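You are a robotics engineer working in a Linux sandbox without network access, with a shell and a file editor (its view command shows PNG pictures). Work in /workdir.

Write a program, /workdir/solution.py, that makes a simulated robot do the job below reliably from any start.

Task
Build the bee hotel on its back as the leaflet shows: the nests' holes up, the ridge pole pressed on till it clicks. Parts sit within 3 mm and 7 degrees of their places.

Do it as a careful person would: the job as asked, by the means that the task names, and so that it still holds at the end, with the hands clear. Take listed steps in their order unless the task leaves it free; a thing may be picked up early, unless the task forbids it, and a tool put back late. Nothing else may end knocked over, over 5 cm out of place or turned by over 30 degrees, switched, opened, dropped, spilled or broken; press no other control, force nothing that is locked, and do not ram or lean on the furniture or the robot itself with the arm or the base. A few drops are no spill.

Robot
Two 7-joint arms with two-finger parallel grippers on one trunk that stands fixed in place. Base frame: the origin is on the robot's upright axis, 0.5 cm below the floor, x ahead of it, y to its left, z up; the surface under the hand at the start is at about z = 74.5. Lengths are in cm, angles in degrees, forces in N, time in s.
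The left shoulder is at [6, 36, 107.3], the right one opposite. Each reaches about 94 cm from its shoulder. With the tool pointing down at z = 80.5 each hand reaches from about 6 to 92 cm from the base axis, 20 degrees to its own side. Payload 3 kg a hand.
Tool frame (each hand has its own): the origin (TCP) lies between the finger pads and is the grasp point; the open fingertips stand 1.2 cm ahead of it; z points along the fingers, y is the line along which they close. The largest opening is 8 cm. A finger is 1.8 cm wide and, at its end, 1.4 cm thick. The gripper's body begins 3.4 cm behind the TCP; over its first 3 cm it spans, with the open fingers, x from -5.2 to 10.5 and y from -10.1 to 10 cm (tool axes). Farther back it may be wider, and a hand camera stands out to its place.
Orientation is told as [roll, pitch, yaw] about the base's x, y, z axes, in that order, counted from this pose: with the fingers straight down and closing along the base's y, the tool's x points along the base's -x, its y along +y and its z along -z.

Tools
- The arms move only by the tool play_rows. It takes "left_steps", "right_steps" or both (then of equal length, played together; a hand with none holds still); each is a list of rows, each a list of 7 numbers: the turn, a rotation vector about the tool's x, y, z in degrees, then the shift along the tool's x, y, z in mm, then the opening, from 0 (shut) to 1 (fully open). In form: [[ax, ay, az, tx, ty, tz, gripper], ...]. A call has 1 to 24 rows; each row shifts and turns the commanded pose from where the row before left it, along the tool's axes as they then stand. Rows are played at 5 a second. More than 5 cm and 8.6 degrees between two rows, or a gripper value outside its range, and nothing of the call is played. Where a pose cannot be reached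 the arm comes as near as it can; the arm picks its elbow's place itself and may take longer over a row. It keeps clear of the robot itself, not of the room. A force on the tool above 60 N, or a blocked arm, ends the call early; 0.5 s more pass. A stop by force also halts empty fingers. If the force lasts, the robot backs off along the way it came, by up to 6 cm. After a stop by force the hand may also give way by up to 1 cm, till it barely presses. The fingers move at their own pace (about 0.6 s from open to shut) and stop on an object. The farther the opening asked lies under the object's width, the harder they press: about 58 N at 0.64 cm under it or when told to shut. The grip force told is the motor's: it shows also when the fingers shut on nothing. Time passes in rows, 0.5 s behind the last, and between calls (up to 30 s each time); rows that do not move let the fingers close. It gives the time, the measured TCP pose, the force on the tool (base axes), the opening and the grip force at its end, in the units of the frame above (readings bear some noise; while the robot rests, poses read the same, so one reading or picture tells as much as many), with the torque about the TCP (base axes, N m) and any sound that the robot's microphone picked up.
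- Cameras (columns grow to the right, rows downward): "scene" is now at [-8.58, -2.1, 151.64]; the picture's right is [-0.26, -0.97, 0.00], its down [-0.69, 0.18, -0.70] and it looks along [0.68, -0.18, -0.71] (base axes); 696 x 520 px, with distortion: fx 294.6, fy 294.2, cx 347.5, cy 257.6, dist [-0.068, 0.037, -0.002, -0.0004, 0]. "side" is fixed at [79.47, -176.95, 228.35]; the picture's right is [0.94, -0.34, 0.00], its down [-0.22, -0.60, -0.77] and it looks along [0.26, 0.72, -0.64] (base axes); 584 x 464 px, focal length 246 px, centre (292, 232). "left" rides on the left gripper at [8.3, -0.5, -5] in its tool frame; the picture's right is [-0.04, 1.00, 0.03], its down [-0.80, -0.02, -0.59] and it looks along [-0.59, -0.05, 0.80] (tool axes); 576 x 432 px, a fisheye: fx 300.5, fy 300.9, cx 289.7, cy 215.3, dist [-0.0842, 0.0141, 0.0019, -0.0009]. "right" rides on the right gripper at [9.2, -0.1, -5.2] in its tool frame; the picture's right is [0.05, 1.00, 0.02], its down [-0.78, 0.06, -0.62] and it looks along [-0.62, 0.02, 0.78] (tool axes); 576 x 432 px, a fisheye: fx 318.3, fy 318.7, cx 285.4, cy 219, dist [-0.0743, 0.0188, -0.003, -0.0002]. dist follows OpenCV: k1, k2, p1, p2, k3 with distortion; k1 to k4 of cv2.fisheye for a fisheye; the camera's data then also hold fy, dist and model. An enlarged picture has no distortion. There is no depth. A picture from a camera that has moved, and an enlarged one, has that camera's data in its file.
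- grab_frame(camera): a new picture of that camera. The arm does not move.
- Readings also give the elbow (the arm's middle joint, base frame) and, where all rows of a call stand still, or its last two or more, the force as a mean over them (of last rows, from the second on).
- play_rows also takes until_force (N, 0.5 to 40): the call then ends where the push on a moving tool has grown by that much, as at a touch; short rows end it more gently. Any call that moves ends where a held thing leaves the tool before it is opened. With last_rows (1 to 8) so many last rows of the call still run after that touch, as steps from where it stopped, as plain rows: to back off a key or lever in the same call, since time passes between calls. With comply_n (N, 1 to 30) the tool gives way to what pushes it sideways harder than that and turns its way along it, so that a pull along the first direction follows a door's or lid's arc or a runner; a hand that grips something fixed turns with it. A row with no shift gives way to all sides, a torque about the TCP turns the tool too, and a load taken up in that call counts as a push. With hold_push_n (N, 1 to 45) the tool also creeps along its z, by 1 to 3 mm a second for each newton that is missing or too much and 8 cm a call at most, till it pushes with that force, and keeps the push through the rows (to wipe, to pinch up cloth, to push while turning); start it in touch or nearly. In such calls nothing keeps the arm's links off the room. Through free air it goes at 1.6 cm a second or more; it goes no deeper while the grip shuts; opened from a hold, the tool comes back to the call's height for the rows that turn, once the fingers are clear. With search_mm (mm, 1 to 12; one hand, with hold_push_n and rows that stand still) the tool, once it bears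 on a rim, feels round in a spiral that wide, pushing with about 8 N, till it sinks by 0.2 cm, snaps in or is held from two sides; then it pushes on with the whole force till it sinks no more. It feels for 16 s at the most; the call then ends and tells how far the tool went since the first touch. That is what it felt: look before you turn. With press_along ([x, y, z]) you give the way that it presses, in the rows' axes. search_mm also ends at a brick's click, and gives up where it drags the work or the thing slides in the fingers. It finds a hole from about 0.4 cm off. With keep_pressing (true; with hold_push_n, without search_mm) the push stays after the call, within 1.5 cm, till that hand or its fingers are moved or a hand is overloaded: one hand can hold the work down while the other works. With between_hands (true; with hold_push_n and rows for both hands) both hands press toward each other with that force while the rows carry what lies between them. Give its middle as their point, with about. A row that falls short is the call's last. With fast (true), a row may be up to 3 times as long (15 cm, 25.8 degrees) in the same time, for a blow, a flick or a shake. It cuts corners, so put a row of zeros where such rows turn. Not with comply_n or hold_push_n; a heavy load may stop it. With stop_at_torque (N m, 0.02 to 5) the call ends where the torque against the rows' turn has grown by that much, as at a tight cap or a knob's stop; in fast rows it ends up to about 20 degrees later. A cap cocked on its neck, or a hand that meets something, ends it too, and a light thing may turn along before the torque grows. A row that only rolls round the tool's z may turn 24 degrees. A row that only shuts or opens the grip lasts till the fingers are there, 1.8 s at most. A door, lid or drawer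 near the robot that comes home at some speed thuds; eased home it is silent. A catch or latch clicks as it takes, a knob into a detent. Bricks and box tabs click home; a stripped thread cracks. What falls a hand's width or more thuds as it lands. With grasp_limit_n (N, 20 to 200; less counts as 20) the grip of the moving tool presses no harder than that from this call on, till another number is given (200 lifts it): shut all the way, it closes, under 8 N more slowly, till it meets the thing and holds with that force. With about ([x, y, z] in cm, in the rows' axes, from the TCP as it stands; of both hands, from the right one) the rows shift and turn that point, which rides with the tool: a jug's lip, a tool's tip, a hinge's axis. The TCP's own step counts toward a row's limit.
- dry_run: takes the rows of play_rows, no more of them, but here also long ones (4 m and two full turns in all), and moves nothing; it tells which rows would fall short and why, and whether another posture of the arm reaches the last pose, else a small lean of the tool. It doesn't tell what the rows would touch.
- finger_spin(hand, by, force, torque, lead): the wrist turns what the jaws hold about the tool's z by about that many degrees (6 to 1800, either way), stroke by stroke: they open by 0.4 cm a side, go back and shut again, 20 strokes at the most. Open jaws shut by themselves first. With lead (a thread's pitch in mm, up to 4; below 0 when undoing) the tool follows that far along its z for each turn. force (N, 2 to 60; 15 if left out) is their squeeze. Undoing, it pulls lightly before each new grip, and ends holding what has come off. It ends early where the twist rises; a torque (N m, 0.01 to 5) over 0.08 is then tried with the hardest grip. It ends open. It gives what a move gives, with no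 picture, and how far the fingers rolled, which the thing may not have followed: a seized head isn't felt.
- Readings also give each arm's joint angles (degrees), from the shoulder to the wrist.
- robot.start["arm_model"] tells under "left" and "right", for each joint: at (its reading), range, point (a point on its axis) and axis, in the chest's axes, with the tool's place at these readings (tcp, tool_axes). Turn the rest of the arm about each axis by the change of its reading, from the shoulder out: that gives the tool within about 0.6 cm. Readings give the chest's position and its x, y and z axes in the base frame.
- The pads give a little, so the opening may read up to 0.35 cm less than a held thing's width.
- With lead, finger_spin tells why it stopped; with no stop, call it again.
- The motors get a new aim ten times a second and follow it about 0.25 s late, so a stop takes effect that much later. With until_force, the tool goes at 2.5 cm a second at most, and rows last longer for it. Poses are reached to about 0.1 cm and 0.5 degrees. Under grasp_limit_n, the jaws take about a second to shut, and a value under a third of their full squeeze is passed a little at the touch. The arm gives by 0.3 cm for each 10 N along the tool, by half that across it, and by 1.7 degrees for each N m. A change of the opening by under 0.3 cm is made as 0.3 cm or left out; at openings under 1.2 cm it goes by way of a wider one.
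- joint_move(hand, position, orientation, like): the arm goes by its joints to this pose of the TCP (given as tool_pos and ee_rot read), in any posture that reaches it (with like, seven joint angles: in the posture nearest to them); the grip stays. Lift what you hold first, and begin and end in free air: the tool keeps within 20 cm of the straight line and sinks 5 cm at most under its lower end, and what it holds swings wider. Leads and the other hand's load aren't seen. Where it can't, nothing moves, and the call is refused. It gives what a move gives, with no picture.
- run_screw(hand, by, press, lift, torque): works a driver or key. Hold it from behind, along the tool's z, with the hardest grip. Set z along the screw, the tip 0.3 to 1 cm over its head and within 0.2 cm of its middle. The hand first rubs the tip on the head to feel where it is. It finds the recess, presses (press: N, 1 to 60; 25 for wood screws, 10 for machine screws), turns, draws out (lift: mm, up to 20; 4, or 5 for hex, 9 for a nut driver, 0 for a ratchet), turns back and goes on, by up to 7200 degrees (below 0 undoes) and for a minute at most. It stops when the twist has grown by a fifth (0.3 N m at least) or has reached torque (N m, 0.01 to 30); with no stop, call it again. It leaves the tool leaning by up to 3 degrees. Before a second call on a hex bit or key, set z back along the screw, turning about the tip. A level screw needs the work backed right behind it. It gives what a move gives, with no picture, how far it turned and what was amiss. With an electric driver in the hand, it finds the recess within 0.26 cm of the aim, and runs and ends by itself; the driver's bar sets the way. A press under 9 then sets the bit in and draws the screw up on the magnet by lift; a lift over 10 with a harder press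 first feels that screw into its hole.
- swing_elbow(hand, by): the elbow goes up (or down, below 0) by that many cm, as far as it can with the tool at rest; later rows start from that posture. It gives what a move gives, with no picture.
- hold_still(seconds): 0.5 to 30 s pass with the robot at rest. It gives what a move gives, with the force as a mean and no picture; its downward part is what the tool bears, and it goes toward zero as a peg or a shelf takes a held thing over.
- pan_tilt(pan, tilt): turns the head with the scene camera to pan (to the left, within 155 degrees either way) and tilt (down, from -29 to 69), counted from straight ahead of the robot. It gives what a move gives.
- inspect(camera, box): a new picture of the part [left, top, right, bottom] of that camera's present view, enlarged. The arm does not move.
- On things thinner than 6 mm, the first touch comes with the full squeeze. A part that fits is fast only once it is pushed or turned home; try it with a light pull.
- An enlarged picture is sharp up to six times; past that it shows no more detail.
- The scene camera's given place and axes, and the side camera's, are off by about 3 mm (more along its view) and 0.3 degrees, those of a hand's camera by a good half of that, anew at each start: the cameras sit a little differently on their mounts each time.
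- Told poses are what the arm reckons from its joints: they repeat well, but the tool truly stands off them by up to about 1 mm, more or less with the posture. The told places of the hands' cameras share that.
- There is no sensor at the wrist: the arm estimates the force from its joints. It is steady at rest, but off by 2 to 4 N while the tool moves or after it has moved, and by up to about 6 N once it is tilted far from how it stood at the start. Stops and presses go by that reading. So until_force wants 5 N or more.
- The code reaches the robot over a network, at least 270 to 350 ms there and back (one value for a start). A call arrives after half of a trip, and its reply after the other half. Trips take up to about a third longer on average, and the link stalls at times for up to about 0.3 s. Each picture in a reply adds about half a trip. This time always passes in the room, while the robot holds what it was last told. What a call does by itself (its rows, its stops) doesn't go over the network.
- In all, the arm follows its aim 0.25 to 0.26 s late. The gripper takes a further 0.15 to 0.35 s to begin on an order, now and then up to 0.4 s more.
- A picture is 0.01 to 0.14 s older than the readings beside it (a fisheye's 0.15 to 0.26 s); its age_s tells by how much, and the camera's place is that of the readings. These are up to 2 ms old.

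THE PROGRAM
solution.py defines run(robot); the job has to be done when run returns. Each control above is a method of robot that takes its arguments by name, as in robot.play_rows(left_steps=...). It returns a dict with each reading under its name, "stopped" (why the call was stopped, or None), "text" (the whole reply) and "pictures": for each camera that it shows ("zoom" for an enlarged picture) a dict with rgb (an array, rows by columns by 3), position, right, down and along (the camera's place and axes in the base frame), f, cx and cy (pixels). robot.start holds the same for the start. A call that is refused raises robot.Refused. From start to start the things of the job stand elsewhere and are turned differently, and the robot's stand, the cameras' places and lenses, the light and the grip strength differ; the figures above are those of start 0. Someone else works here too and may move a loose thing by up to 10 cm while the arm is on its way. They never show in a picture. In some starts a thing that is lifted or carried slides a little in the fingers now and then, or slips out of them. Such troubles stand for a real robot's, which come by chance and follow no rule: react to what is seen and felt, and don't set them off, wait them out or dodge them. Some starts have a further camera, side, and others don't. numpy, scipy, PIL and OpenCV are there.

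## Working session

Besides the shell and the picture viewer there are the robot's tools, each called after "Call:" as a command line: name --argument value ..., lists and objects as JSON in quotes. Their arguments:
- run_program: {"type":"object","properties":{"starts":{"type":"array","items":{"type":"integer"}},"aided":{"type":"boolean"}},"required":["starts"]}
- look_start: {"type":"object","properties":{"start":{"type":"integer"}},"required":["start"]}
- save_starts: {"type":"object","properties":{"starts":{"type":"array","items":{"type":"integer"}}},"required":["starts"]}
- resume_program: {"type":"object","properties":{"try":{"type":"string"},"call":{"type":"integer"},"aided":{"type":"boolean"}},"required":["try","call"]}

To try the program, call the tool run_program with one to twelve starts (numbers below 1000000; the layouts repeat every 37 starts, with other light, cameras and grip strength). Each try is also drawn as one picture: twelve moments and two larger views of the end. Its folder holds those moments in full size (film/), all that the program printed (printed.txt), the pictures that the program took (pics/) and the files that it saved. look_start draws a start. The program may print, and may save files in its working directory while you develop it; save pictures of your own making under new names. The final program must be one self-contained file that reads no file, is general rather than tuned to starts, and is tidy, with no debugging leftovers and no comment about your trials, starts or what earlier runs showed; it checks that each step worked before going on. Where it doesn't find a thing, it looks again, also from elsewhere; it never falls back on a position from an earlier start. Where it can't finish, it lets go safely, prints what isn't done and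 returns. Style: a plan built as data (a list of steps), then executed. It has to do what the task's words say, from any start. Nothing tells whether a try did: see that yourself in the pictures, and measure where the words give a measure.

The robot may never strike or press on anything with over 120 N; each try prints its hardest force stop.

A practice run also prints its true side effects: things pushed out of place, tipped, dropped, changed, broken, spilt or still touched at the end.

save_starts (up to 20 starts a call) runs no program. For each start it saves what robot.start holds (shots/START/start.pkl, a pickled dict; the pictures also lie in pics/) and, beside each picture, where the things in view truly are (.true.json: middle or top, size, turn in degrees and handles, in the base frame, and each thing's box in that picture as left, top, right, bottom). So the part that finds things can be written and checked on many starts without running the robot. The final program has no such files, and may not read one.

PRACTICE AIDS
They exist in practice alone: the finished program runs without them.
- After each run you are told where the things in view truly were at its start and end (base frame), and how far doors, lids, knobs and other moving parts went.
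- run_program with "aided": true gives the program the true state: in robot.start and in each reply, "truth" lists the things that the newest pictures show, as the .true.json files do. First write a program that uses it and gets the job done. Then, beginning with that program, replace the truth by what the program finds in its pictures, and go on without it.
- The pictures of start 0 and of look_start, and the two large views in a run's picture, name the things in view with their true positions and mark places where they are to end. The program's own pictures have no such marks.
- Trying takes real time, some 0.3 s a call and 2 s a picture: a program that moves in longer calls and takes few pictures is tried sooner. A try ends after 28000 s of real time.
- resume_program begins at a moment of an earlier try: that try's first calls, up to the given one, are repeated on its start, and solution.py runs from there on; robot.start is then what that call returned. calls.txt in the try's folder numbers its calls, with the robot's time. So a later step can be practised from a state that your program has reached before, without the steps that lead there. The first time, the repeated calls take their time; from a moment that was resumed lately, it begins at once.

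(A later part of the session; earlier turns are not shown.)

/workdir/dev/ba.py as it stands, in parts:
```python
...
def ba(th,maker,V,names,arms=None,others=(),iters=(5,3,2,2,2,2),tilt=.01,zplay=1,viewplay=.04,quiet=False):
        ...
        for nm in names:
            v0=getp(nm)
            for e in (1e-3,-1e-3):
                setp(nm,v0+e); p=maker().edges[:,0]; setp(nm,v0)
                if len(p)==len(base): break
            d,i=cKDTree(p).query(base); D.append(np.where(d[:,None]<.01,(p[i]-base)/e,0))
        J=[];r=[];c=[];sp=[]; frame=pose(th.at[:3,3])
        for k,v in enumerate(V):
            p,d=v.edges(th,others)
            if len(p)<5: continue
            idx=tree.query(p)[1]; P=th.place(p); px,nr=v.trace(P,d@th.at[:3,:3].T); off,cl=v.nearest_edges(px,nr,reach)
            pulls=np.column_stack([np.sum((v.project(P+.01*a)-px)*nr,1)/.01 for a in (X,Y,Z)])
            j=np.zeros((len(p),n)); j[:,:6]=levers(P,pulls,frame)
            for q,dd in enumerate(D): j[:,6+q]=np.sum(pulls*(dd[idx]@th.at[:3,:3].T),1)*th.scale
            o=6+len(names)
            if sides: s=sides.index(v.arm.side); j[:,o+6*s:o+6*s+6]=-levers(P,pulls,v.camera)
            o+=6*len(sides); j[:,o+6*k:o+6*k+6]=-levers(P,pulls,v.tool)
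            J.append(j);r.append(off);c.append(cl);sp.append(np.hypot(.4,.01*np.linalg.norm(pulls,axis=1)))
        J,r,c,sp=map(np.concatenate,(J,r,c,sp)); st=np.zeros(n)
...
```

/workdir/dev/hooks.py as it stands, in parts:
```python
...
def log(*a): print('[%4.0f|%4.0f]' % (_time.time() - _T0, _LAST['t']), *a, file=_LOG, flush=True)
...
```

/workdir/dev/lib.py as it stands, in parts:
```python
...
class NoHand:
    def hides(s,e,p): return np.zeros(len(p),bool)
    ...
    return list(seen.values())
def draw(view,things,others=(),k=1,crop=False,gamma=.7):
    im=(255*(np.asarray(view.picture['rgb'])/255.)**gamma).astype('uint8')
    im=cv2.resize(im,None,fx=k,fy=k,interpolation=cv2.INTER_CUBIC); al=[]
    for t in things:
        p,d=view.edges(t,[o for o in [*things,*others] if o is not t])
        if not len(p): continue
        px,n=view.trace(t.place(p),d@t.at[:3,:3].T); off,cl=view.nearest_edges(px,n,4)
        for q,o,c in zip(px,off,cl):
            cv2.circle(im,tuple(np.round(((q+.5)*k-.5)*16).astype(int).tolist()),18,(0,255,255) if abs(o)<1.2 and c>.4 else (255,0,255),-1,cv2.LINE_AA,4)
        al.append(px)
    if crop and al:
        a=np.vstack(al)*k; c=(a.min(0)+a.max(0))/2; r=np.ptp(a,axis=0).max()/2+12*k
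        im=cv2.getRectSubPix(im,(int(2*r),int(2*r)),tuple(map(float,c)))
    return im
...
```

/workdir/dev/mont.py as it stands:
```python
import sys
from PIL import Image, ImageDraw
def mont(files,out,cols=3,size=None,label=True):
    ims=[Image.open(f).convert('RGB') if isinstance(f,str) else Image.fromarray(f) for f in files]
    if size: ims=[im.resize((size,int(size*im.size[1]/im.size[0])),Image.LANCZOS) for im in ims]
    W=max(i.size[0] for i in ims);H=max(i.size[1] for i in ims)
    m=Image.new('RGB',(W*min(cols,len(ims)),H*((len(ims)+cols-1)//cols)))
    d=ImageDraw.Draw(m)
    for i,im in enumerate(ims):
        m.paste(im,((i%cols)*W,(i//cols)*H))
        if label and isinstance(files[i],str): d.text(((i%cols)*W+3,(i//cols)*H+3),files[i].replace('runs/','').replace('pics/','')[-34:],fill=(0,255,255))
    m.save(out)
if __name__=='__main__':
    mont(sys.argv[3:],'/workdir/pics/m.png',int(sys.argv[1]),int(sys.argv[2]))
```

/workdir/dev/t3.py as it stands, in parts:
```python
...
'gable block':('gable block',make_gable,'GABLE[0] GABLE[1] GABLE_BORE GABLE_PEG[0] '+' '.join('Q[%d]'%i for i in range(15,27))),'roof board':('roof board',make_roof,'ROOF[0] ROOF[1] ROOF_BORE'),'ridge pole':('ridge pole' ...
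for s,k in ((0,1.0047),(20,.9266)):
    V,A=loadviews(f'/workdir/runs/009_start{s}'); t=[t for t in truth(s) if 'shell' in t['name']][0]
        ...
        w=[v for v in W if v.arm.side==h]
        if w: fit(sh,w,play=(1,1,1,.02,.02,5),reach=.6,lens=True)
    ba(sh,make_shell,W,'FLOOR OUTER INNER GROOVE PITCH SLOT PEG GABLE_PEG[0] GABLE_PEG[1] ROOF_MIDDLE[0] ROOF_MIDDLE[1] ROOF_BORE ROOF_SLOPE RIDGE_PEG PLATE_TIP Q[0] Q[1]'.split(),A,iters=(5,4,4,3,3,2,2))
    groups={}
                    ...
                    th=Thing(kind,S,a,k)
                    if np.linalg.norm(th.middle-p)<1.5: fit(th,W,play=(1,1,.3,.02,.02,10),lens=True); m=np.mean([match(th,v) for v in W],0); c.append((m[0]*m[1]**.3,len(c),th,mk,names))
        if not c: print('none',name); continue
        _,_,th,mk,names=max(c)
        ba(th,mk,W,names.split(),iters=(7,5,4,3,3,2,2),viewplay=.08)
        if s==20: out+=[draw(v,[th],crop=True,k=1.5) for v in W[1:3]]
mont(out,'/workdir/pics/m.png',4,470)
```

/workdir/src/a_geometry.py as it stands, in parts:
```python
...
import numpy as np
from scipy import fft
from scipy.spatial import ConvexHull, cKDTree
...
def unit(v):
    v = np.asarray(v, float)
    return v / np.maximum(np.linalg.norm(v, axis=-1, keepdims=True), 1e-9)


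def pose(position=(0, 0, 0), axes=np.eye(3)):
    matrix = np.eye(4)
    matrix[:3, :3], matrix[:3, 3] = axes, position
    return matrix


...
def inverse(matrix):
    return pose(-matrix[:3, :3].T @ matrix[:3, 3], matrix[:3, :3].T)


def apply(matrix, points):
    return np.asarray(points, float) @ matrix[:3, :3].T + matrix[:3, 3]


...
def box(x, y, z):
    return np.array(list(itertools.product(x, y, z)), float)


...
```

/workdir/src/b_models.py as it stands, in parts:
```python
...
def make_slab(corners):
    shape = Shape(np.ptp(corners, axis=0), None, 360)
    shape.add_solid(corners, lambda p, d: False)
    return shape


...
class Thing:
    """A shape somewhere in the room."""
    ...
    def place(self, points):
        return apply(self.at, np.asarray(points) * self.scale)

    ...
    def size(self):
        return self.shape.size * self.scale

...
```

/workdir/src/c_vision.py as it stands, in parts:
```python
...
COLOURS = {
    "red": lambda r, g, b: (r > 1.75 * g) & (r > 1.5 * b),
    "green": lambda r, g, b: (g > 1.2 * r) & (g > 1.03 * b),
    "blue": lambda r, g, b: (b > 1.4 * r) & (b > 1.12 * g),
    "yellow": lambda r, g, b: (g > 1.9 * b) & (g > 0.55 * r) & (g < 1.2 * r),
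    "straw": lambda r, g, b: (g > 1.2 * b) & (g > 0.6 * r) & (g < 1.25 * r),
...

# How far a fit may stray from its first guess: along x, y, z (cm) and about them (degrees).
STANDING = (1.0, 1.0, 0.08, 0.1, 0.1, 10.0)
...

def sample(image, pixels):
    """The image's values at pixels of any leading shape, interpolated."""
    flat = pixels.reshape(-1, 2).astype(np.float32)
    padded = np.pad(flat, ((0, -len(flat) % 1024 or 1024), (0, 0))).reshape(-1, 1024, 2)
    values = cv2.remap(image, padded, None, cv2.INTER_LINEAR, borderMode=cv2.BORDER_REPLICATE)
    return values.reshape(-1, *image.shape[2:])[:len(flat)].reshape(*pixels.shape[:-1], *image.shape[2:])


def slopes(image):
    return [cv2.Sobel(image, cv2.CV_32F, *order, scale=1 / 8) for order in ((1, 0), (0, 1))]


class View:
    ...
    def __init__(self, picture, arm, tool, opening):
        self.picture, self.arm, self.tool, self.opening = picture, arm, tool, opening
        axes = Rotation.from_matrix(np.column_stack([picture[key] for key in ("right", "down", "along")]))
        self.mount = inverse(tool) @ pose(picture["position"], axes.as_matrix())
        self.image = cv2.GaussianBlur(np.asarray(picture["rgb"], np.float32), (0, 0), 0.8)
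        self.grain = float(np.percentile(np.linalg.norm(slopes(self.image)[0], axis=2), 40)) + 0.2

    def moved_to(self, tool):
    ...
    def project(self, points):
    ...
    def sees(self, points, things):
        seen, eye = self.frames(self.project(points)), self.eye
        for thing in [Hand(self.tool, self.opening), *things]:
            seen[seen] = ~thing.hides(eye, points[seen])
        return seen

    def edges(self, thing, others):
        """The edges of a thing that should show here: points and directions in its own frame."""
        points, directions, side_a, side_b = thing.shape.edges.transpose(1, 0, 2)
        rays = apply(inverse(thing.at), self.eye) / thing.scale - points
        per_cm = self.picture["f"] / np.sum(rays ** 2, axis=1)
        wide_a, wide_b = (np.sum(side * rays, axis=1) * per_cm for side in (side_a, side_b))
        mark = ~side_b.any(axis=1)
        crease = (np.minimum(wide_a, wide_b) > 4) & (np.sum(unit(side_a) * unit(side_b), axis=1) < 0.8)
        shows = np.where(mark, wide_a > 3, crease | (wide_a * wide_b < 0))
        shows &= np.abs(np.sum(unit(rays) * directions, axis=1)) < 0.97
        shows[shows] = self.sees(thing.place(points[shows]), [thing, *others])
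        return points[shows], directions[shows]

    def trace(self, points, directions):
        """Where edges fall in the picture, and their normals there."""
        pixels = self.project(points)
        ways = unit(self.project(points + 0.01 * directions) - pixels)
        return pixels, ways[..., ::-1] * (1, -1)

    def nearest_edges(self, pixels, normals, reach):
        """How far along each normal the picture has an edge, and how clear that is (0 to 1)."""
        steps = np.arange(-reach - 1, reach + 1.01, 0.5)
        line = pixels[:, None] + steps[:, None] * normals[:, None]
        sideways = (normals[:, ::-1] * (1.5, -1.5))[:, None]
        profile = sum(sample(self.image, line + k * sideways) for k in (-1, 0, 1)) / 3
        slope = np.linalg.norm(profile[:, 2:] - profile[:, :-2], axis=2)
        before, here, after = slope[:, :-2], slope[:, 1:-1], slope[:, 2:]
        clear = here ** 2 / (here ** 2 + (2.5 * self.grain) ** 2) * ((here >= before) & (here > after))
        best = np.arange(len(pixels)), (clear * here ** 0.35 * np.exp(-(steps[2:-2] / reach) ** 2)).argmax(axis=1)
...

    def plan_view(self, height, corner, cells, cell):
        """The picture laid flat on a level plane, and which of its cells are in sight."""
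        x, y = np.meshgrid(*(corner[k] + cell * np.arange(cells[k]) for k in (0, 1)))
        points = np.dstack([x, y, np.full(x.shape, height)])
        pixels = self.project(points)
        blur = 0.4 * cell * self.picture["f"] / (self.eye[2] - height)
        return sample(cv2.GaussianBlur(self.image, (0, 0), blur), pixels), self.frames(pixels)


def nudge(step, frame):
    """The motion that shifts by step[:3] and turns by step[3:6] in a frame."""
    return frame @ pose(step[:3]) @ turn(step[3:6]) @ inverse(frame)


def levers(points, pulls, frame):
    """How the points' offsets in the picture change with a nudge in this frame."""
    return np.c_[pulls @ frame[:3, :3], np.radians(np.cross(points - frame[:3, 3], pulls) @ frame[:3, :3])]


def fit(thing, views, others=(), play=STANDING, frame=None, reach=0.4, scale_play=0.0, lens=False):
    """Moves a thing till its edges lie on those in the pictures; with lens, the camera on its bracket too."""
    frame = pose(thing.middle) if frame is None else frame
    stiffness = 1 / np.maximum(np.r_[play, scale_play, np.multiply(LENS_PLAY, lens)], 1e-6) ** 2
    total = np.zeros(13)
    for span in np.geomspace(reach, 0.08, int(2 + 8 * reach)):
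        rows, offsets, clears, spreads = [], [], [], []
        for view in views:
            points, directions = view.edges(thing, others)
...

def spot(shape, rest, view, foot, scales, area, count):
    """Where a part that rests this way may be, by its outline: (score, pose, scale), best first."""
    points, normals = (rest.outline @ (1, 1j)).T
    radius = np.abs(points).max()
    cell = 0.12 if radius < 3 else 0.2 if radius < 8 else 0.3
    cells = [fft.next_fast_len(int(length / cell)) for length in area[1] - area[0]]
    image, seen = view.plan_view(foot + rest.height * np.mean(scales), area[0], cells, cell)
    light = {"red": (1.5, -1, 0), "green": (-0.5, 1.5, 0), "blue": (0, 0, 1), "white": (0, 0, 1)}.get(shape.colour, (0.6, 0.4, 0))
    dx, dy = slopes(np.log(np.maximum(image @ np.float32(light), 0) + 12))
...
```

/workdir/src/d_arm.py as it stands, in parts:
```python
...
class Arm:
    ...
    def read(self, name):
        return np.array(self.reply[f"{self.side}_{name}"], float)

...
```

View /workdir/pics/m.png

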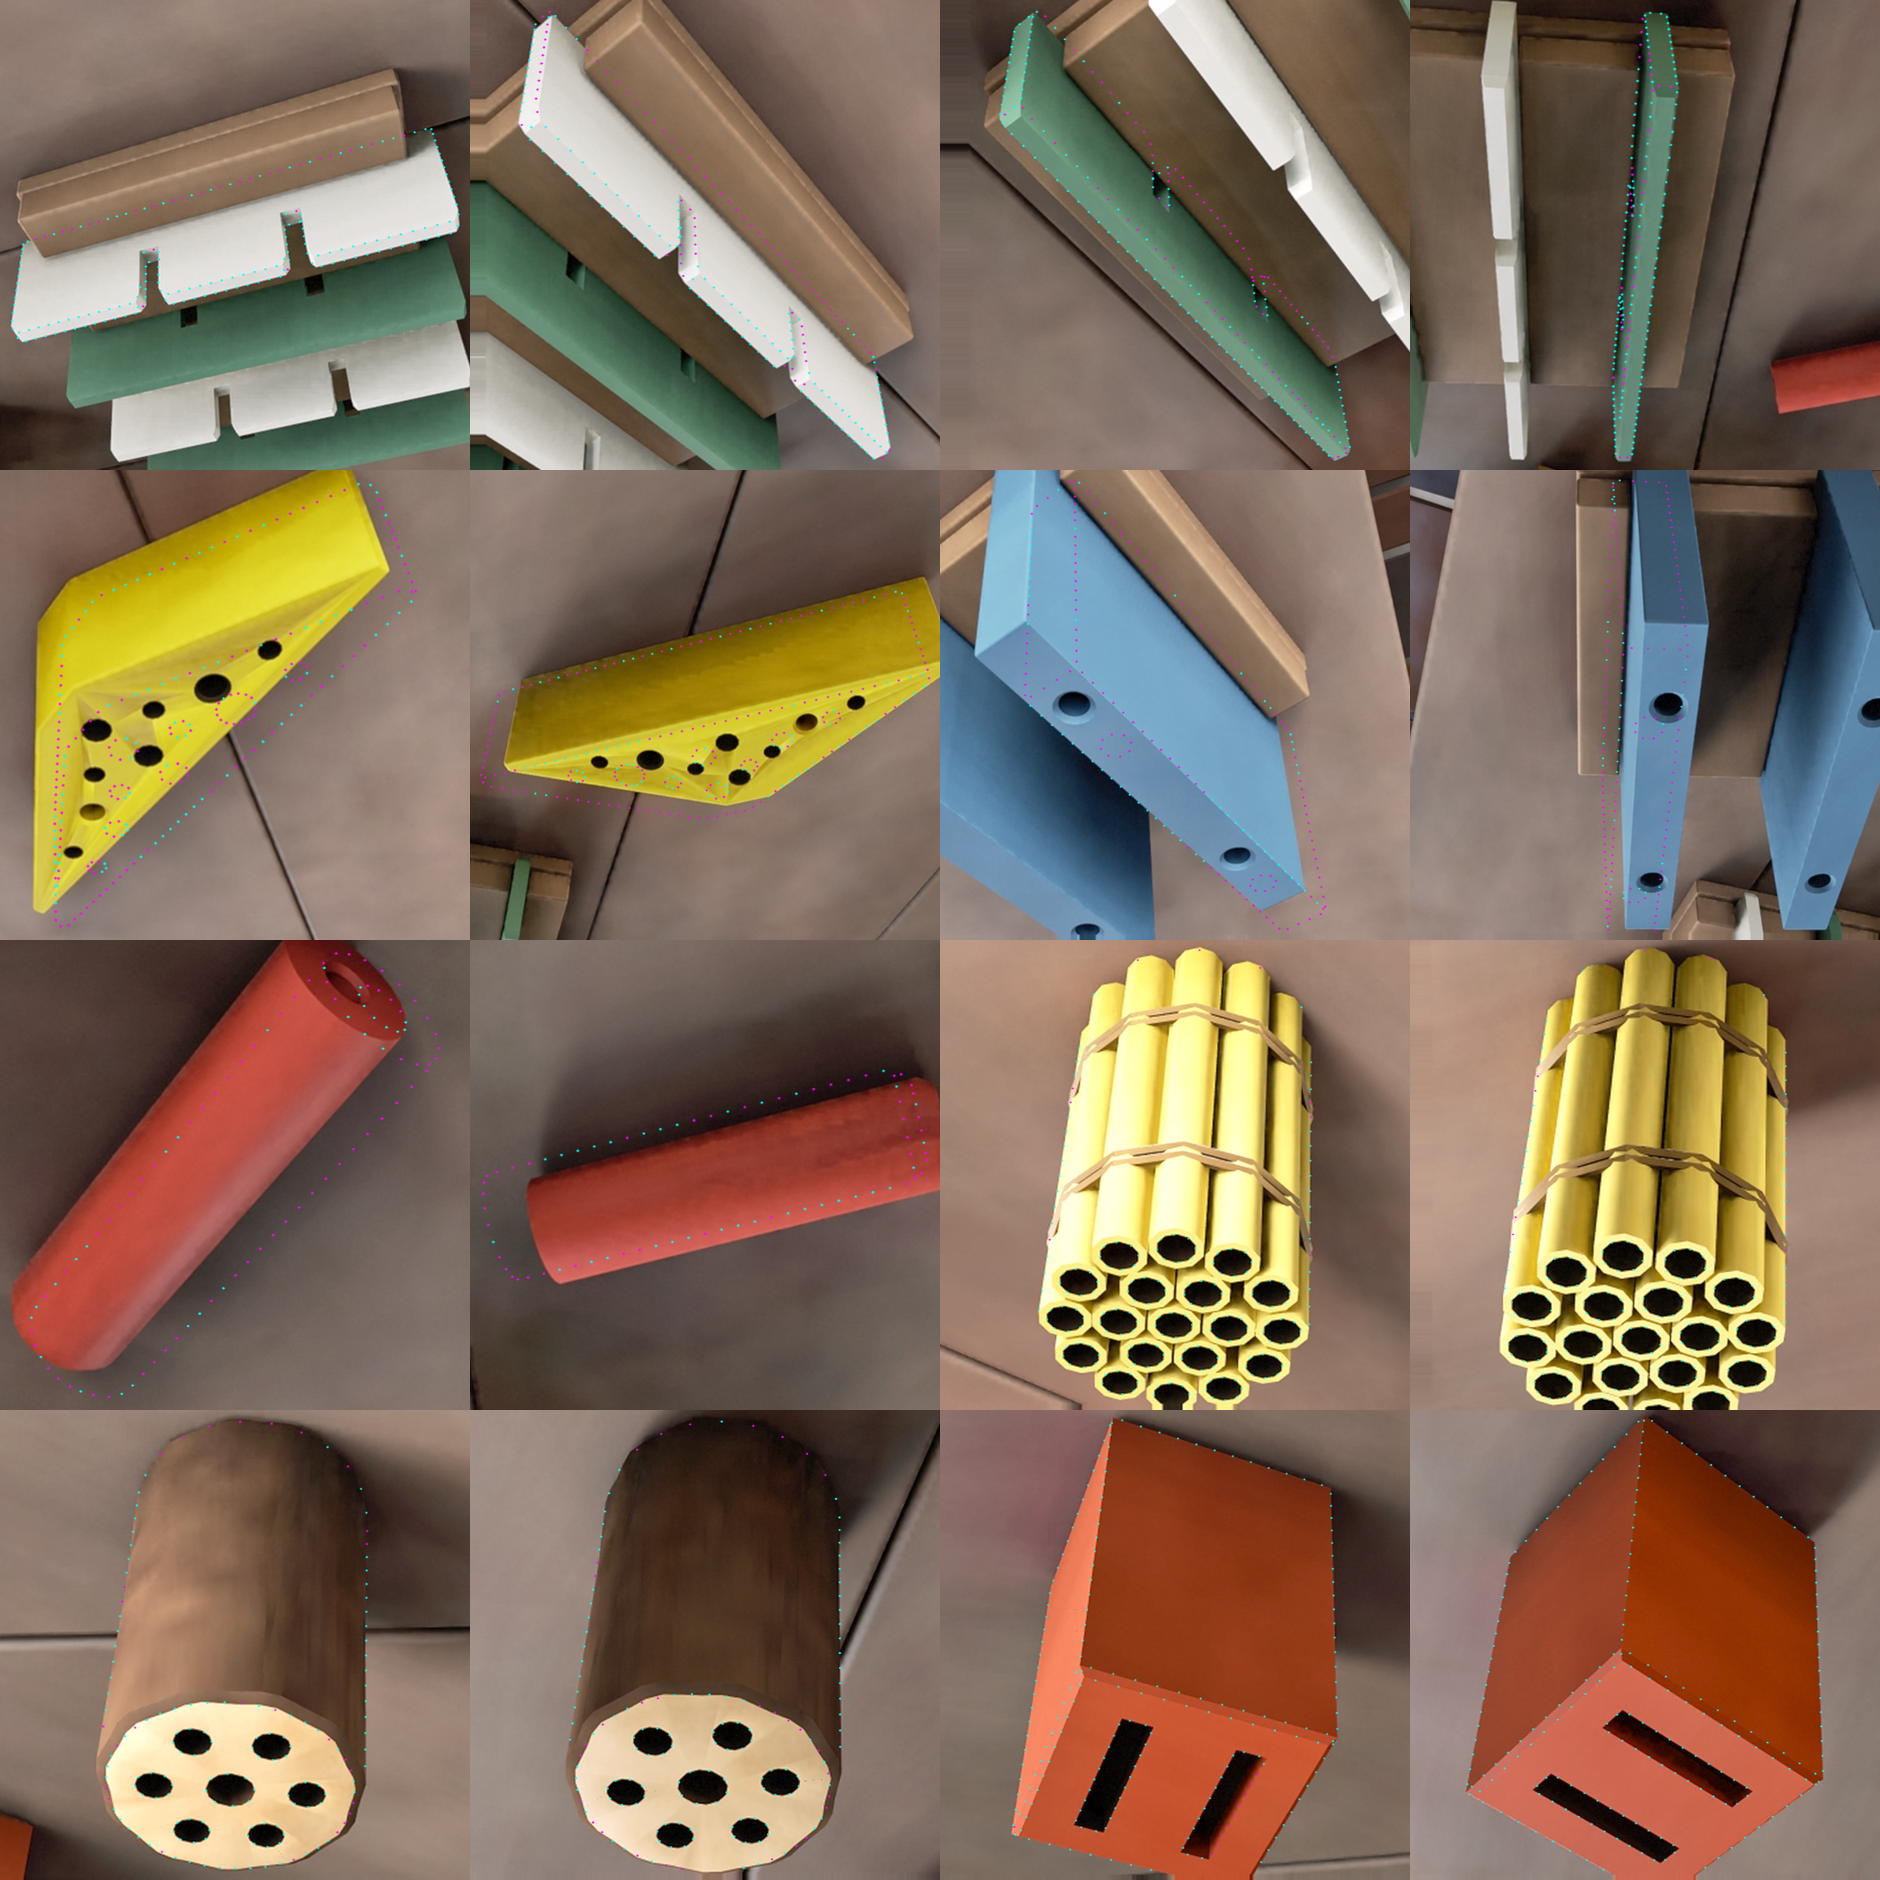

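```bash
cd /workdir/dev && python3 - <<'E'
s=open('/workdir/src/c_vision.py').read()
a=s.index("# How far a fit may stray"); b=s.index("def sample")
s=s[:a]+'''# How far a first guess may be off: along x, y, z (cm) and about them (degrees).
STANDING = (0.25, 0.25, 0.08, 0.1, 0.1, 3.0)
LOOSELY = (0.2, 0.2, 0.2, 1.5, 1.5, 2.0)
LENS_PLAY = (0.18, 0.18, 0.35, 0.2, 0.2, 0.2)


'''+s[b:]
s=s.replace('''        self.grain = float(np.percentile(np.linalg.norm(slopes(self.image)[0], axis=2), 40)) + 0.2
''','''        self.slopes = slopes(np.log(self.image + 25))
        self.grain = 3 * float(np.percentile(np.linalg.norm(self.slopes[0][::3, ::3], axis=2), 40)) + 0.008
''')
a=s.index("    def edges(self"); b=s.index("    def plan_view")
s=s[:a]+'''    def edges(self, thing, others):
        """The edges of a thing that should show here: points, pixels, normals in the picture, weights."""
        points, directions, side_a, side_b = thing.shape.edges.transpose(1, 0, 2)
        rays = apply(inverse(thing.at), self.eye) / thing.scale - points
        per_cm = self.picture["f"] / np.sum(rays ** 2, axis=1)
        wide_a, wide_b = (np.sum(side * rays, axis=1) * per_cm for side in (side_a, side_b))
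        mark = ~side_b.any(axis=1)
        crease = (np.minimum(wide_a, wide_b) > 4) & (np.sum(unit(side_a) * unit(side_b), axis=1) < 0.8)
        shows = np.where(mark, wide_a > 3, crease | (wide_a * wide_b < 0))
        shows &= np.abs(np.sum(unit(rays) * directions, axis=1)) < 0.97
        shows[shows] = self.sees(thing.place(points[shows]), [thing, *others])
        pixels = self.project(thing.place(points[shows]))
        ways = unit(self.project(thing.place((points + 0.01 * directions)[shows])) - pixels)
        return thing.place(points[shows]), pixels, ways[:, ::-1] * (1, -1), np.where(crease[shows], 0.4, 1.0)

    def crossings(self, pixels, normals, width):
        """The edges that the picture has across each normal, by half pixels: offsets and clearness (0 to 1)."""
        steps = np.arange(-2 * width - 1, 2 * width + 2) / 2
        dx, dy = (sample(slope, pixels[:, None] + steps[:, None] * normals[:, None]) for slope in self.slopes)
        nx, ny = normals.T[:, :, None, None].astype(np.float32)
        across, sideways = (np.sum(slope ** 2, axis=2) for slope in (nx * dx + ny * dy, nx * dy - ny * dx))
        before, here, after = across[:, :-2], across[:, 1:-1], across[:, 2:]
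        peak = (here >= before) & (here > after)
        offsets = steps[1:-1] + peak * (before - after) / np.minimum(before - 2 * here + after, -1e-12) / 4
        outshone = ndimage.maximum_filter1d(here, 13, axis=1) - here
        return offsets, peak * here / (here + 6 * sideways[:, 1:-1] + 0.5 * outshone + self.grain ** 2)

'''+s[b:]
a=s.index("def fit("); b=s.index("def spot(")
s=s[:a]+'''def coarse_step(rows, clear, sigma):
    """The step that lays the most edges on the picture's, by a random search that narrows down."""
    dice, width = np.random.default_rng(0), clear.shape[1] // 4
    steps = np.vstack([np.zeros_like(sigma), dice.normal(size=(2500, len(sigma))) * sigma * 1.2])
    for blur in np.geomspace(max(1.0, width / 9), 1.0, 5):
        kernel = np.exp(-0.5 * (np.arange(-int(5 * blur), int(5 * blur) + 1) / (2 * blur)) ** 2)
        heights = ndimage.grey_dilation(clear, structure=kernel[None] - 1)
        columns = np.clip(np.rint(2 * (steps @ rows.T + width)).astype(int), 0, 4 * width)
        scores = heights[np.arange(len(rows)), columns].mean(axis=1) - 0.002 * np.sum((steps / sigma) ** 2, axis=1)
        best = steps[np.argsort(-scores)[:30]]
        steps = np.vstack([best, np.repeat(best, 25, axis=0) + dice.normal(size=(750, len(sigma))) * sigma * 2 * blur / width])
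    return best[0]


def fine_step(rows, offsets, clear, sigma, total):
    """The step that lays each edge on the nearest one in the picture, by weighted least squares."""
    spreads = np.hypot(0.5, 0.015 * np.linalg.norm(rows[:, :3], axis=1))[:, None]
    step = np.zeros_like(sigma)
    for tolerance in (4, 3, 2, 1.5, 1.5):
        weights = clear / (3 * spreads) ** 2 / (1 + ((offsets - (rows @ step)[:, None]) / (tolerance * spreads)) ** 2) ** 2
        nearest = np.arange(len(rows)), weights.argmax(axis=1)
        step = np.linalg.solve(rows.T * weights[nearest] @ rows + np.diag(sigma ** -2),
                               rows.T @ (weights * offsets)[nearest] - total / sigma ** 2)
    return step


def fit(thing, views, others=(), play=STANDING, frame=None, scale_play=0.0, lens=False, searches=1):
    """Moves a thing till its edges lie on those in the pictures; with lens, the camera on its bracket too."""
    frame = pose(thing.middle) if frame is None else frame
    sigma = np.maximum(np.r_[play, scale_play, np.multiply(LENS_PLAY, lens)], 1e-6)
    total = np.zeros_like(sigma)
    for coarse in [True] * searches + [False] * 2:
        traced = []
        for view in views:
            points, pixels, normals, weights = view.edges(thing, others)
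            pulls = np.column_stack([np.sum((view.project(points + 0.01 * axis) - pixels) * normals, axis=1) / 0.01
                                     for axis in (X, Y, Z)])
            rows = np.c_[levers(points, pulls, frame), np.sum(pulls * (points - thing.at[:3, 3]), axis=1),
                         -levers(points, pulls, view.camera)]
            some = slice(None, None, 1 + coarse * len(points) * len(views) // 260)
            traced.append((view, rows[some], pixels[some], normals[some], weights[some]))
        rows = np.vstack([entry[1] for entry in traced])
        if len(rows) < 12:
            return
        width = int(np.clip(3 * np.percentile(np.linalg.norm(rows * sigma, axis=1), 90), 5, 90)) if coarse else 5
        offsets, clear = map(np.vstack, zip(*[view.crossings(pixels, normals, width) for view, _, pixels, normals, _ in traced]))
        clear *= np.concatenate([entry[4] for entry in traced])[:, None]
        step = coarse_step(rows, clear, sigma) if coarse else fine_step(rows, offsets, clear, sigma, total)
        total += step
        thing.at = nudge(step, frame) @ thing.at
        thing.scale *= 1 + step[6]
        if lens:
            views[0].arm.lens_fix = views[0].arm.lens_fix @ nudge(step[7:], views[0].mount)


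Match = namedtuple("Match", "edges colour share")


def match(thing, view, others=()):
    """The parts of a thing's edges and of its colour that a picture bears out, and the part in sight."""
    points, pixels, normals, weights = view.edges(thing, others)
    skin = thing.skin[::max(1, len(thing.shape.skin) // 400)]
    skin = skin[~thing.hides(view.eye, skin)]
    seen = view.sees(skin, others)
    if len(points) < 12 or seen.sum() < 8:
        return Match(0.0, 0.0, 0.0)
    offsets, clear = view.crossings(pixels, normals, 4)
    slack = np.hypot(0.9, 0.04 * view.picture["f"] / np.linalg.norm(points - view.eye, axis=1))
    found = np.any((np.abs(offsets) < slack[:, None]) & (clear > 0.4), axis=1)
    tinted = COLOURS[thing.shape.colour](*(sample(view.image, view.project(skin[seen])) + 2).T)
    return Match(np.average(found, weights=weights), tinted.mean(), seen.mean())


'''+s[b:]
open('/workdir/src/c_vision.py','w').write(s)
s=open('/workdir/src/a_geometry.py').read()
s=s.replace("from scipy import fft","from scipy import fft, ndimage")
open('/workdir/src/a_geometry.py','w').write(s)
s=open('lib.py').read()
s=s.replace('''        p,d=view.edges(t,[o for o in [*things,*others] if o is not t])
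        if not len(p): continue
        px,n=view.trace(t.place(p),d@t.at[:3,:3].T); off,cl=view.nearest_edges(px,n,4)
''','''        p,px,n,_=view.edges(t,[o for o in [*things,*others] if o is not t])
        if not len(p): continue
        off,cl=nearest(view,px,n,3)
''').replace("def draw(",'''def nearest(view,px,n,w):
    o,c=view.crossings(px,n,w); i=np.arange(len(px)),(c*np.exp(-(o/w)**2)).argmax(1); return o[i],c[i]
def draw(''').replace("astype(int).tolist()),18,","astype(int).tolist()),22,")
open('lib.py','w').write(s)
s=open('ba.py').read()
s=s.replace("p,d=v.edges(th,others)","P,px,nr,wt=v.edges(th,others); p=apply(inverse(th.at),P)/th.scale").replace("P=th.place(p); px,nr=v.trace(P,d@th.at[:3,:3].T); off,cl=v.nearest_edges(px,nr,reach)","off,cl=nearest(v,px,nr,reach); cl=cl*wt")
open('ba.py','w').write(s)
s=open('t3.py').read()
s=s.replace("fit(sh,w,play=(1,1,1,.02,.02,5),reach=.6,lens=True)","fit(sh,w,play=(.3,.3,.3,.02,.02,1),lens=True)").replace("iters=(5,4,4,3,3,2,2)","iters=(4,3,2,2)")
s=s.replace("if np.linalg.norm(th.middle-p)<1.5: fit(th,W,play=(1,1,.3,.02,.02,10),lens=True); m=np.mean([match(th,v) for v in W],0); c.append((m[0]*m[1]**.3,len(c),th,mk,names))",
"""O=[Thing('rack',make_slab(box((-S.size[0]*.38,S.size[0]*.38),y,(-.8,1.55))),a,k) for y in ((-2,-S.size[1]/2-.1),(S.size[1]/2+.1,2))] if name in('roof board','slotted divider') else []
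                    if np.linalg.norm(th.middle-p)<1.5: t0=time.time(); fit(th,W,O,play=(.3,.3,.15,.02,.02,3)); t0=time.time()-t0; m=np.mean([match(th,v,O) for v in W],0); print('   ',kind,m,round(t0,2),th.middle-p); c.append((m[0]*m[1]**.3,len(c),th,mk,names,O))""")
s=s.replace("th,mk,names=max(c)","th,mk,names,O=max(c)").replace("iters=(7,5,4,3,3,2,2),viewplay=.08","others=O,iters=(4,3,3,2,2),viewplay=.08").replace("if s==20: out+=[draw(v,[th],crop=True,k=1.5) for v in W[1:3]]","if s==20 and W[0].arm.side=='left': out+=[draw(v,[th],O,crop=True,k=1.5) for v in W[1:4]]").replace("4,470","5,380")
open('t3.py','w').write(s)
E
python3 t3.py
```

```text
shell (68.10 -27.32 74.56 | yaw 99.8 tilt 0.0) res 0.16 FLOOR=1.327(15) OUTER=8.107(12) INNER=6.890(10) GROOVE=7.306(13) PITCH=4.809(9) SLOT=0.648(7) PEG=0.320(3) GABLE_PEG[0]=2.601(8) GABLE_PEG[1]=9.424(15) ROOF_MIDDLE[0]=5.853(11) ROOF_MIDDLE[1]=10.457(16) ROOF_BORE=3.201(9) ROOF_SLOPE=31.912(43) RIDGE_PEG=13.728(21) PLATE_TIP=15.112(22) Q[0]=0.671(28) Q[1]=1.295(16) views [0.02 0.03 0.04 0.01 0.03 0.01]
  lens right [-0.   -0.15  0.28] [-0.03 -0.09  0.16]
    roof board [0.41 0.8  0.92] 0.1 [-0.14  0.44 -0.09]
roof board (60.75 17.13 75.25 | yaw 60.9 tilt 0.0) res 0.30 ROOF[0]=10.968(34) ROOF[1]=1.430(7) ROOF_BORE=3.182(20) views [0.03 0.03 0.07 0.   0.   0.  ]
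    white divider [0.35 0.56 0.86] 0.08 [-0.34  0.1   0.21]
white divider (49.90 2.49 75.58 | yaw 69.1 tilt 0.0) res 0.35 DIVIDER[0]=14.563(53) DIVIDER[1]=0.612(6) PITCH=4.812(20) SLOT=0.645(12) Q[29]=0.049(62) Q[30]=0.230(336) Q[31]=0.151(18) views [0.09 0.13 0.03 0.03 0.01 0.01]
    green divider [0.41 0.76 0.79] 0.07 [-0.19  0.01 -0.38]
green divider (61.31 -1.92 74.90 | yaw 69.1 tilt 0.0) res 0.25 DIVIDER[0]=14.805(50) DIVIDER[1]=0.545(9) PITCH=4.914(31) SLOT=0.678(35) Q[29]=-0.001(23) Q[30]=0.230(500) Q[31]=0.013(38) views [0.07 0.07 0.02 0.01 0.   0.01]
    gable block [0.42 0.88 0.98] 0.06 [-0.42 -0.02 -0.05]
gable block (79.76 11.67 74.34 | yaw 29.1 tilt 0.0) res 0.21 GABLE[0]=14.542(47) GABLE[1]=4.108(23) GABLE_BORE=-0.747(17) GABLE_PEG[0]=2.666(18) Q[15]=0.390(14) Q[16]=0.825(31) Q[17]=0.308(13) Q[18]=0.366(20) Q[19]=-0.815(22) Q[20]=0.333(9) Q[21]=0.809(20) Q[22]=1.312(13) Q[23]=-0.003(15) Q[24]=0.232(7) Q[25]=4.236(19) Q[26]=-1.210(17) views [0.03 0.03 0.03 0.   0.   0.  ]
    ridge pole [0.32 0.66 1.  ] 0.04 [0.83 0.91 0.11]
    ridge pole [0.32 0.69 1.  ] 0.04 [0.73 0.91 0.12]
ridge pole (76.42 -6.13 75.71 | yaw 12.8 tilt 90.0) res 0.14 POLE[0]=2.209(11) POLE[2]=8.782(41) Q[27]=0.200(25) Q[28]=0.400(500) views [0.   0.02 0.   0.   0.   0.  ]
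    nest block [0.97 0.93 0.97] 0.1 [-0.01 -0.05  0.08]
nest block (46.70 -46.23 74.44 | yaw 165.7 tilt 0.0) res 0.20 Q[2]=2.020(4) Q[3]=1.918(5) Q[4]=0.241(2) Q[5]=1.299(6) Q[6]=0.907(2) views [0.12 0.02 0.04 0.01 0.01 0.  ]
    cane bundle [0.71 0.84 0.97] 0.07 [0.03 0.01 0.07]
cane bundle (55.53 -56.17 74.53 | yaw 17.3 tilt 0.0) res 0.26 Q[7]=0.793(3) Q[8]=1.556(4) Q[9]=0.254(1) Q[10]=1.956(5) views [0.03 0.03 0.05 0.01 0.   0.  ]
    drilled log [0.74 0.97 0.99] 0.08 [0.04 0.03 0.05]
drilled log (58.33 -43.25 74.52 | yaw 43.7 tilt 0.0) res 0.33 Q[11]=1.803(4) Q[12]=0.335(4) Q[13]=1.103(3) Q[14]=0.256(2) Q[32]=1.951(5) views [0.03 0.04 0.07 0.01 0.   0.  ]
shell (71.31 -2.89 74.71 | yaw -119.4 tilt 0.0) res 0.15 FLOOR=1.378(13) OUTER=8.111(8) INNER=6.896(7) GROOVE=7.310(9) PITCH=4.809(7) SLOT=0.648(6) PEG=0.318(3) GABLE_PEG[0]=2.604(11) GABLE_PEG[1]=9.418(12) ROOF_MIDDLE[0]=5.840(8) ROOF_MIDDLE[1]=10.471(11) ROOF_BORE=3.244(7) ROOF_SLOPE=31.926(35) RIDGE_PEG=13.741(17) PLATE_TIP=15.102(15) Q[0]=0.701(22) Q[1]=1.291(13) views [0.02 0.03 0.04 0.01 0.02 0.01]
  lens left [ 0.03  0.28 -0.53] [-0.05 -0.26  0.11]
  lens right [ 0.31 -0.03 -0.16] [-0.1  -0.24 -0.05]
    white divider [0.59 0.79 0.84] 0.07 [ 0.07 -0.04  0.07]
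white divider (61.17 20.65 75.25 | yaw 87.6 tilt 0.0) res 0.17 DIVIDER[0]=14.591(42) DIVIDER[1]=0.633(6) PITCH=4.836(17) SLOT=0.661(12) Q[29]=0.006(53) Q[30]=0.239(492) Q[31]=0.026(11) views [0.07 0.01 0.03 0.01 0.   0.  ]
    green divider [0.62 0.75 0.83] 0.08 [ 0.09 -0.01  0.08]
green divider (72.26 20.17 75.35 | yaw 87.6 tilt 0.0) res 0.16 DIVIDER[0]=14.588(41) DIVIDER[1]=0.565(7) PITCH=4.823(26) SLOT=0.656(24) Q[29]=0.080(23) Q[30]=0.260(95) Q[31]=0.138(24) views [0.04 0.04 0.03 0.01 0.   0.  ]
    gable block [0.83 0.91 1.  ] 0.09 [ 0.04 -0.05  0.06]
gable block (78.36 37.05 74.65 | yaw -148.4 tilt 0.0) res 0.24 GABLE[0]=14.391(29) GABLE[1]=4.081(14) GABLE_BORE=-0.813(10) GABLE_PEG[0]=2.610(10) Q[15]=0.377(9) Q[16]=0.777(21) Q[17]=0.330(11) Q[18]=0.426(7) Q[19]=-0.811(11) Q[20]=0.354(5) Q[21]=0.798(11) Q[22]=1.307(7) Q[23]=-0.008(9) Q[24]=0.254(4) Q[25]=4.219(11) Q[26]=-1.213(9) views [0.02 0.01 0.09 0.01 0.01 0.02]
    roof board [0.71 0.81 0.94] 0.09 [0.02 0.01 0.04]
roof board (53.83 37.60 75.38 | yaw 104.4 tilt 0.0) res 0.26 ROOF[0]=10.986(32) ROOF[1]=1.411(6) ROOF_BORE=3.203(14) views [0.04 0.03 0.04 0.01 0.01 0.01]
    ridge pole [0.76 0.85 1.  ] 0.07 [0.54 0.37 0.17]
    ridge pole [0.7  0.88 1.  ] 0.06 [0.46 0.35 0.17]
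ridge pole (77.98 13.16 75.66 | yaw 8.7 tilt 90.0) res 0.15 POLE[0]=2.232(9) POLE[2]=8.739(50) Q[27]=0.210(54) Q[28]=0.426(10) views [0.02 0.03 0.03 0.   0.   0.  ]
    cane bundle [0.86 0.91 0.98] 0.13 [-0.04 -0.05  0.13]
cane bundle (51.68 -13.34 74.60 | yaw -1.8 tilt 0.0) res 0.26 Q[7]=0.796(3) Q[8]=1.563(3) Q[9]=0.256(1) Q[10]=1.962(4) views [0.08 0.04 0.05 0.01 0.01 0.  ]
    drilled log [0.97 0.99 0.98] 0.12 [ 0.03 -0.03  0.13]
drilled log (56.84 -45.04 74.67 | yaw 21.6 tilt 0.0) res 0.30 Q[11]=1.803(5) Q[12]=0.337(5) Q[13]=1.104(3) Q[14]=0.258(2) Q[32]=1.948(5) views [0.04 0.01 0.03 0.01 0.   0.  ]
    nest block [0.92 0.91 0.97] 0.11 [-0.02  0.01  0.12]
nest block (64.58 -52.59 74.57 | yaw 58.8 tilt 0.0) res 0.18 Q[2]=2.022(3) Q[3]=1.920(4) Q[4]=0.242(2) Q[5]=1.303(5) Q[6]=0.908(2) views [0.1  0.02 0.06 0.01 0.01 0.01]
```

View /workdir/pics/m.png

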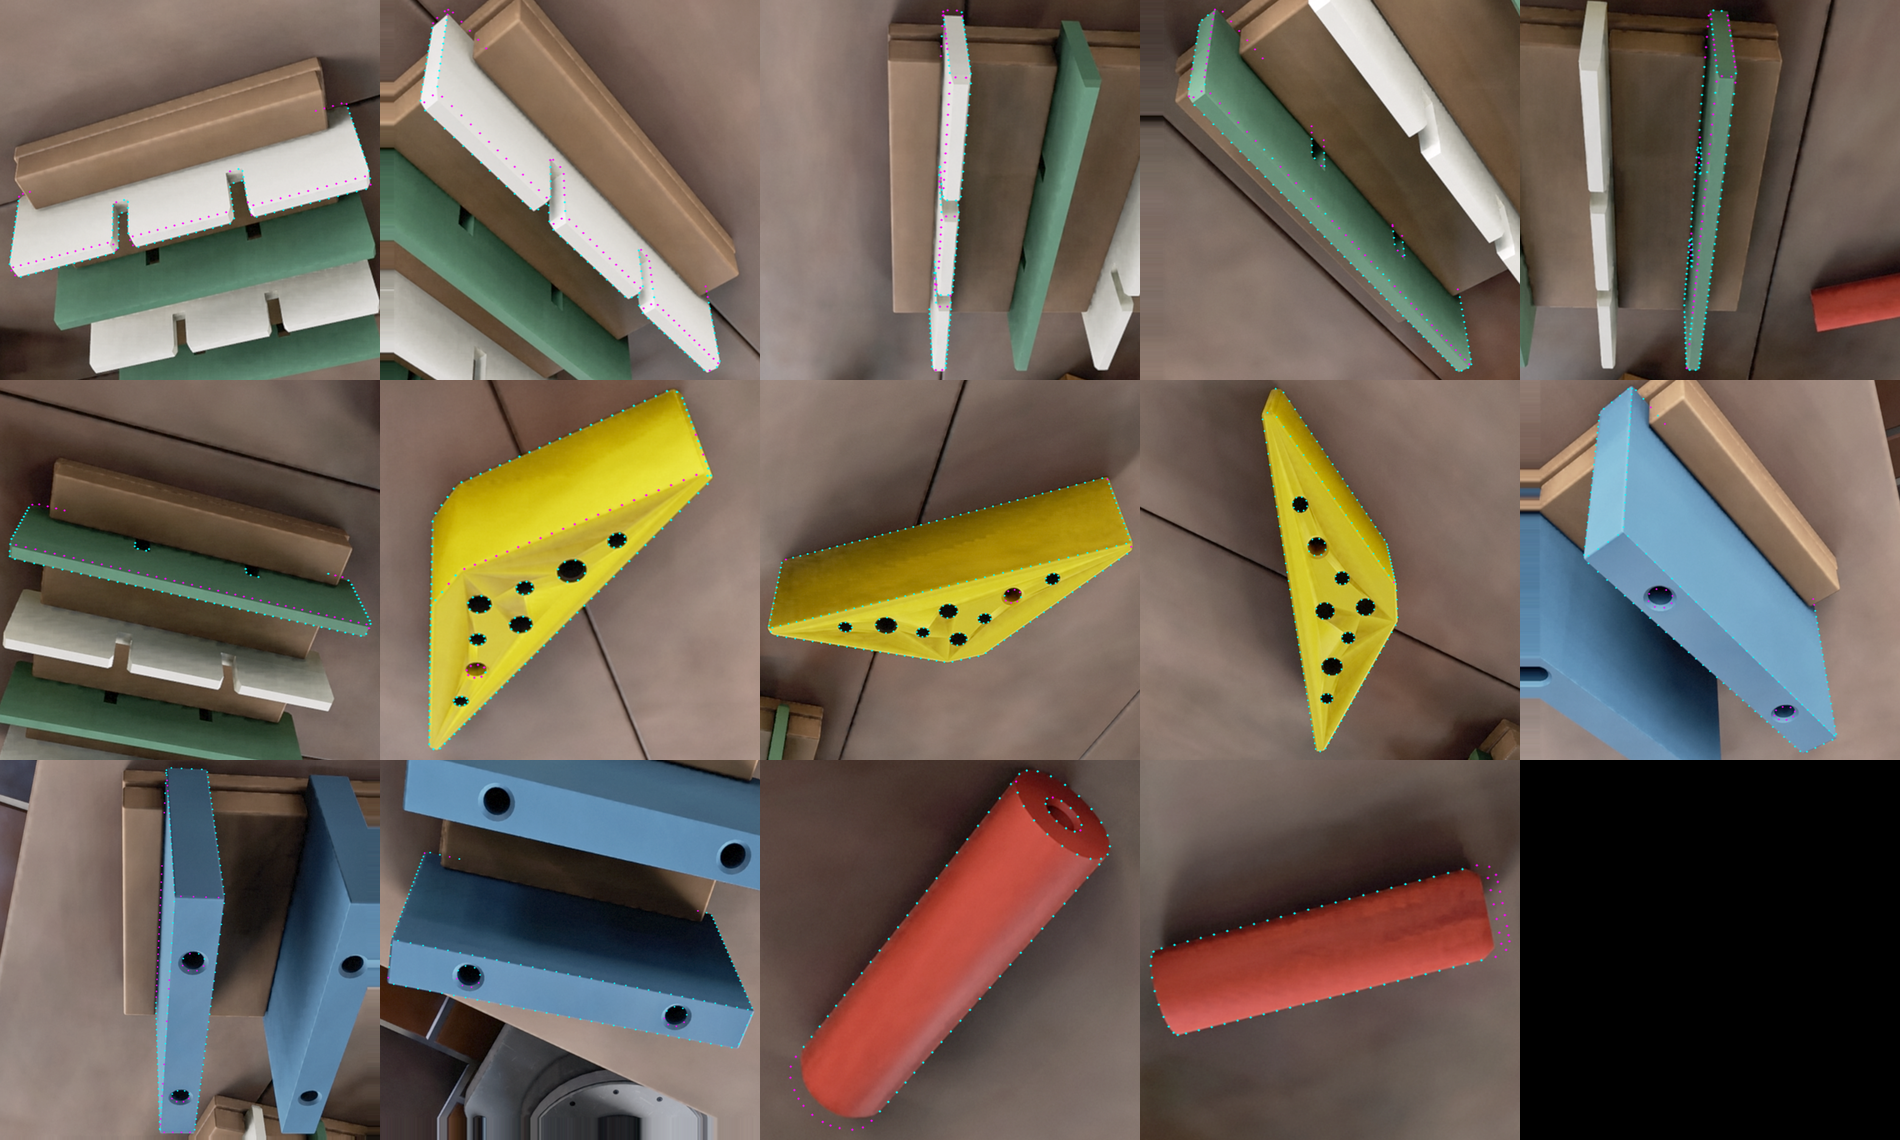

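```bash
cd /workdir/dev && sed -i 's/^POLE = .*/POLE = (2.2, 2.2, 8.3)/; s/^FLOOR, RIM, PEG_TOP = .*/FLOOR, RIM, PEG_TOP = 1.4, 5.8, 3.9/' ../src/b_models.py && sed -i 's/for s,k in ((0,1.0047),(20,.9266))/for s,k in ((20,.9266),)/; s/if s==20 and W\[0\].arm.side==.left.: out+=\[draw(v,\[th\],O,crop=True,k=1.5) for v in W\[1:4\]\]/if "divider" in name or "pole" in name: out+=[draw(v,[th],O,crop=True,k=1.5) for v in (W[1],W[2],W[-1])]/; s/5,380/3,520/' t3.py && python3 t3.py | grep -A1 -E "^(white|green|ridge)"
```

```text
white divider (61.17 20.64 75.25 | yaw 87.6 tilt 0.0) res 0.17 DIVIDER[0]=14.585(42) DIVIDER[1]=0.633(6) PITCH=4.834(17) SLOT=0.660(12) Q[29]=0.501(244) Q[30]=0.371(54) Q[31]=0.028(11) views [0.06 0.01 0.03 0.01 0.   0.  ]
    green divider [0.61 0.72 0.86] 0.08 [ 0.09 -0.01  0.08]
green divider (72.26 20.18 75.33 | yaw 87.6 tilt 0.0) res 0.16 DIVIDER[0]=14.596(42) DIVIDER[1]=0.567(7) PITCH=4.827(26) SLOT=0.656(25) Q[29]=0.075(24) Q[30]=0.268(102) Q[31]=0.177(44) views [0.04 0.04 0.04 0.01 0.   0.  ]
    gable block [0.96 0.95 1.  ] 0.08 [ 0.05 -0.05  0.07]
--
ridge pole (77.98 13.15 75.66 | yaw 7.9 tilt 90.0) res 0.14 POLE[0]=2.232(9) POLE[2]=8.363(32) Q[27]=0.243(23) Q[28]=0.426(10) views [0.02 0.04 0.04 0.   0.   0.  ]
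    cane bundle [0.76 0.88 0.98] 0.09 [-0.05 -0.06  0.13]
```

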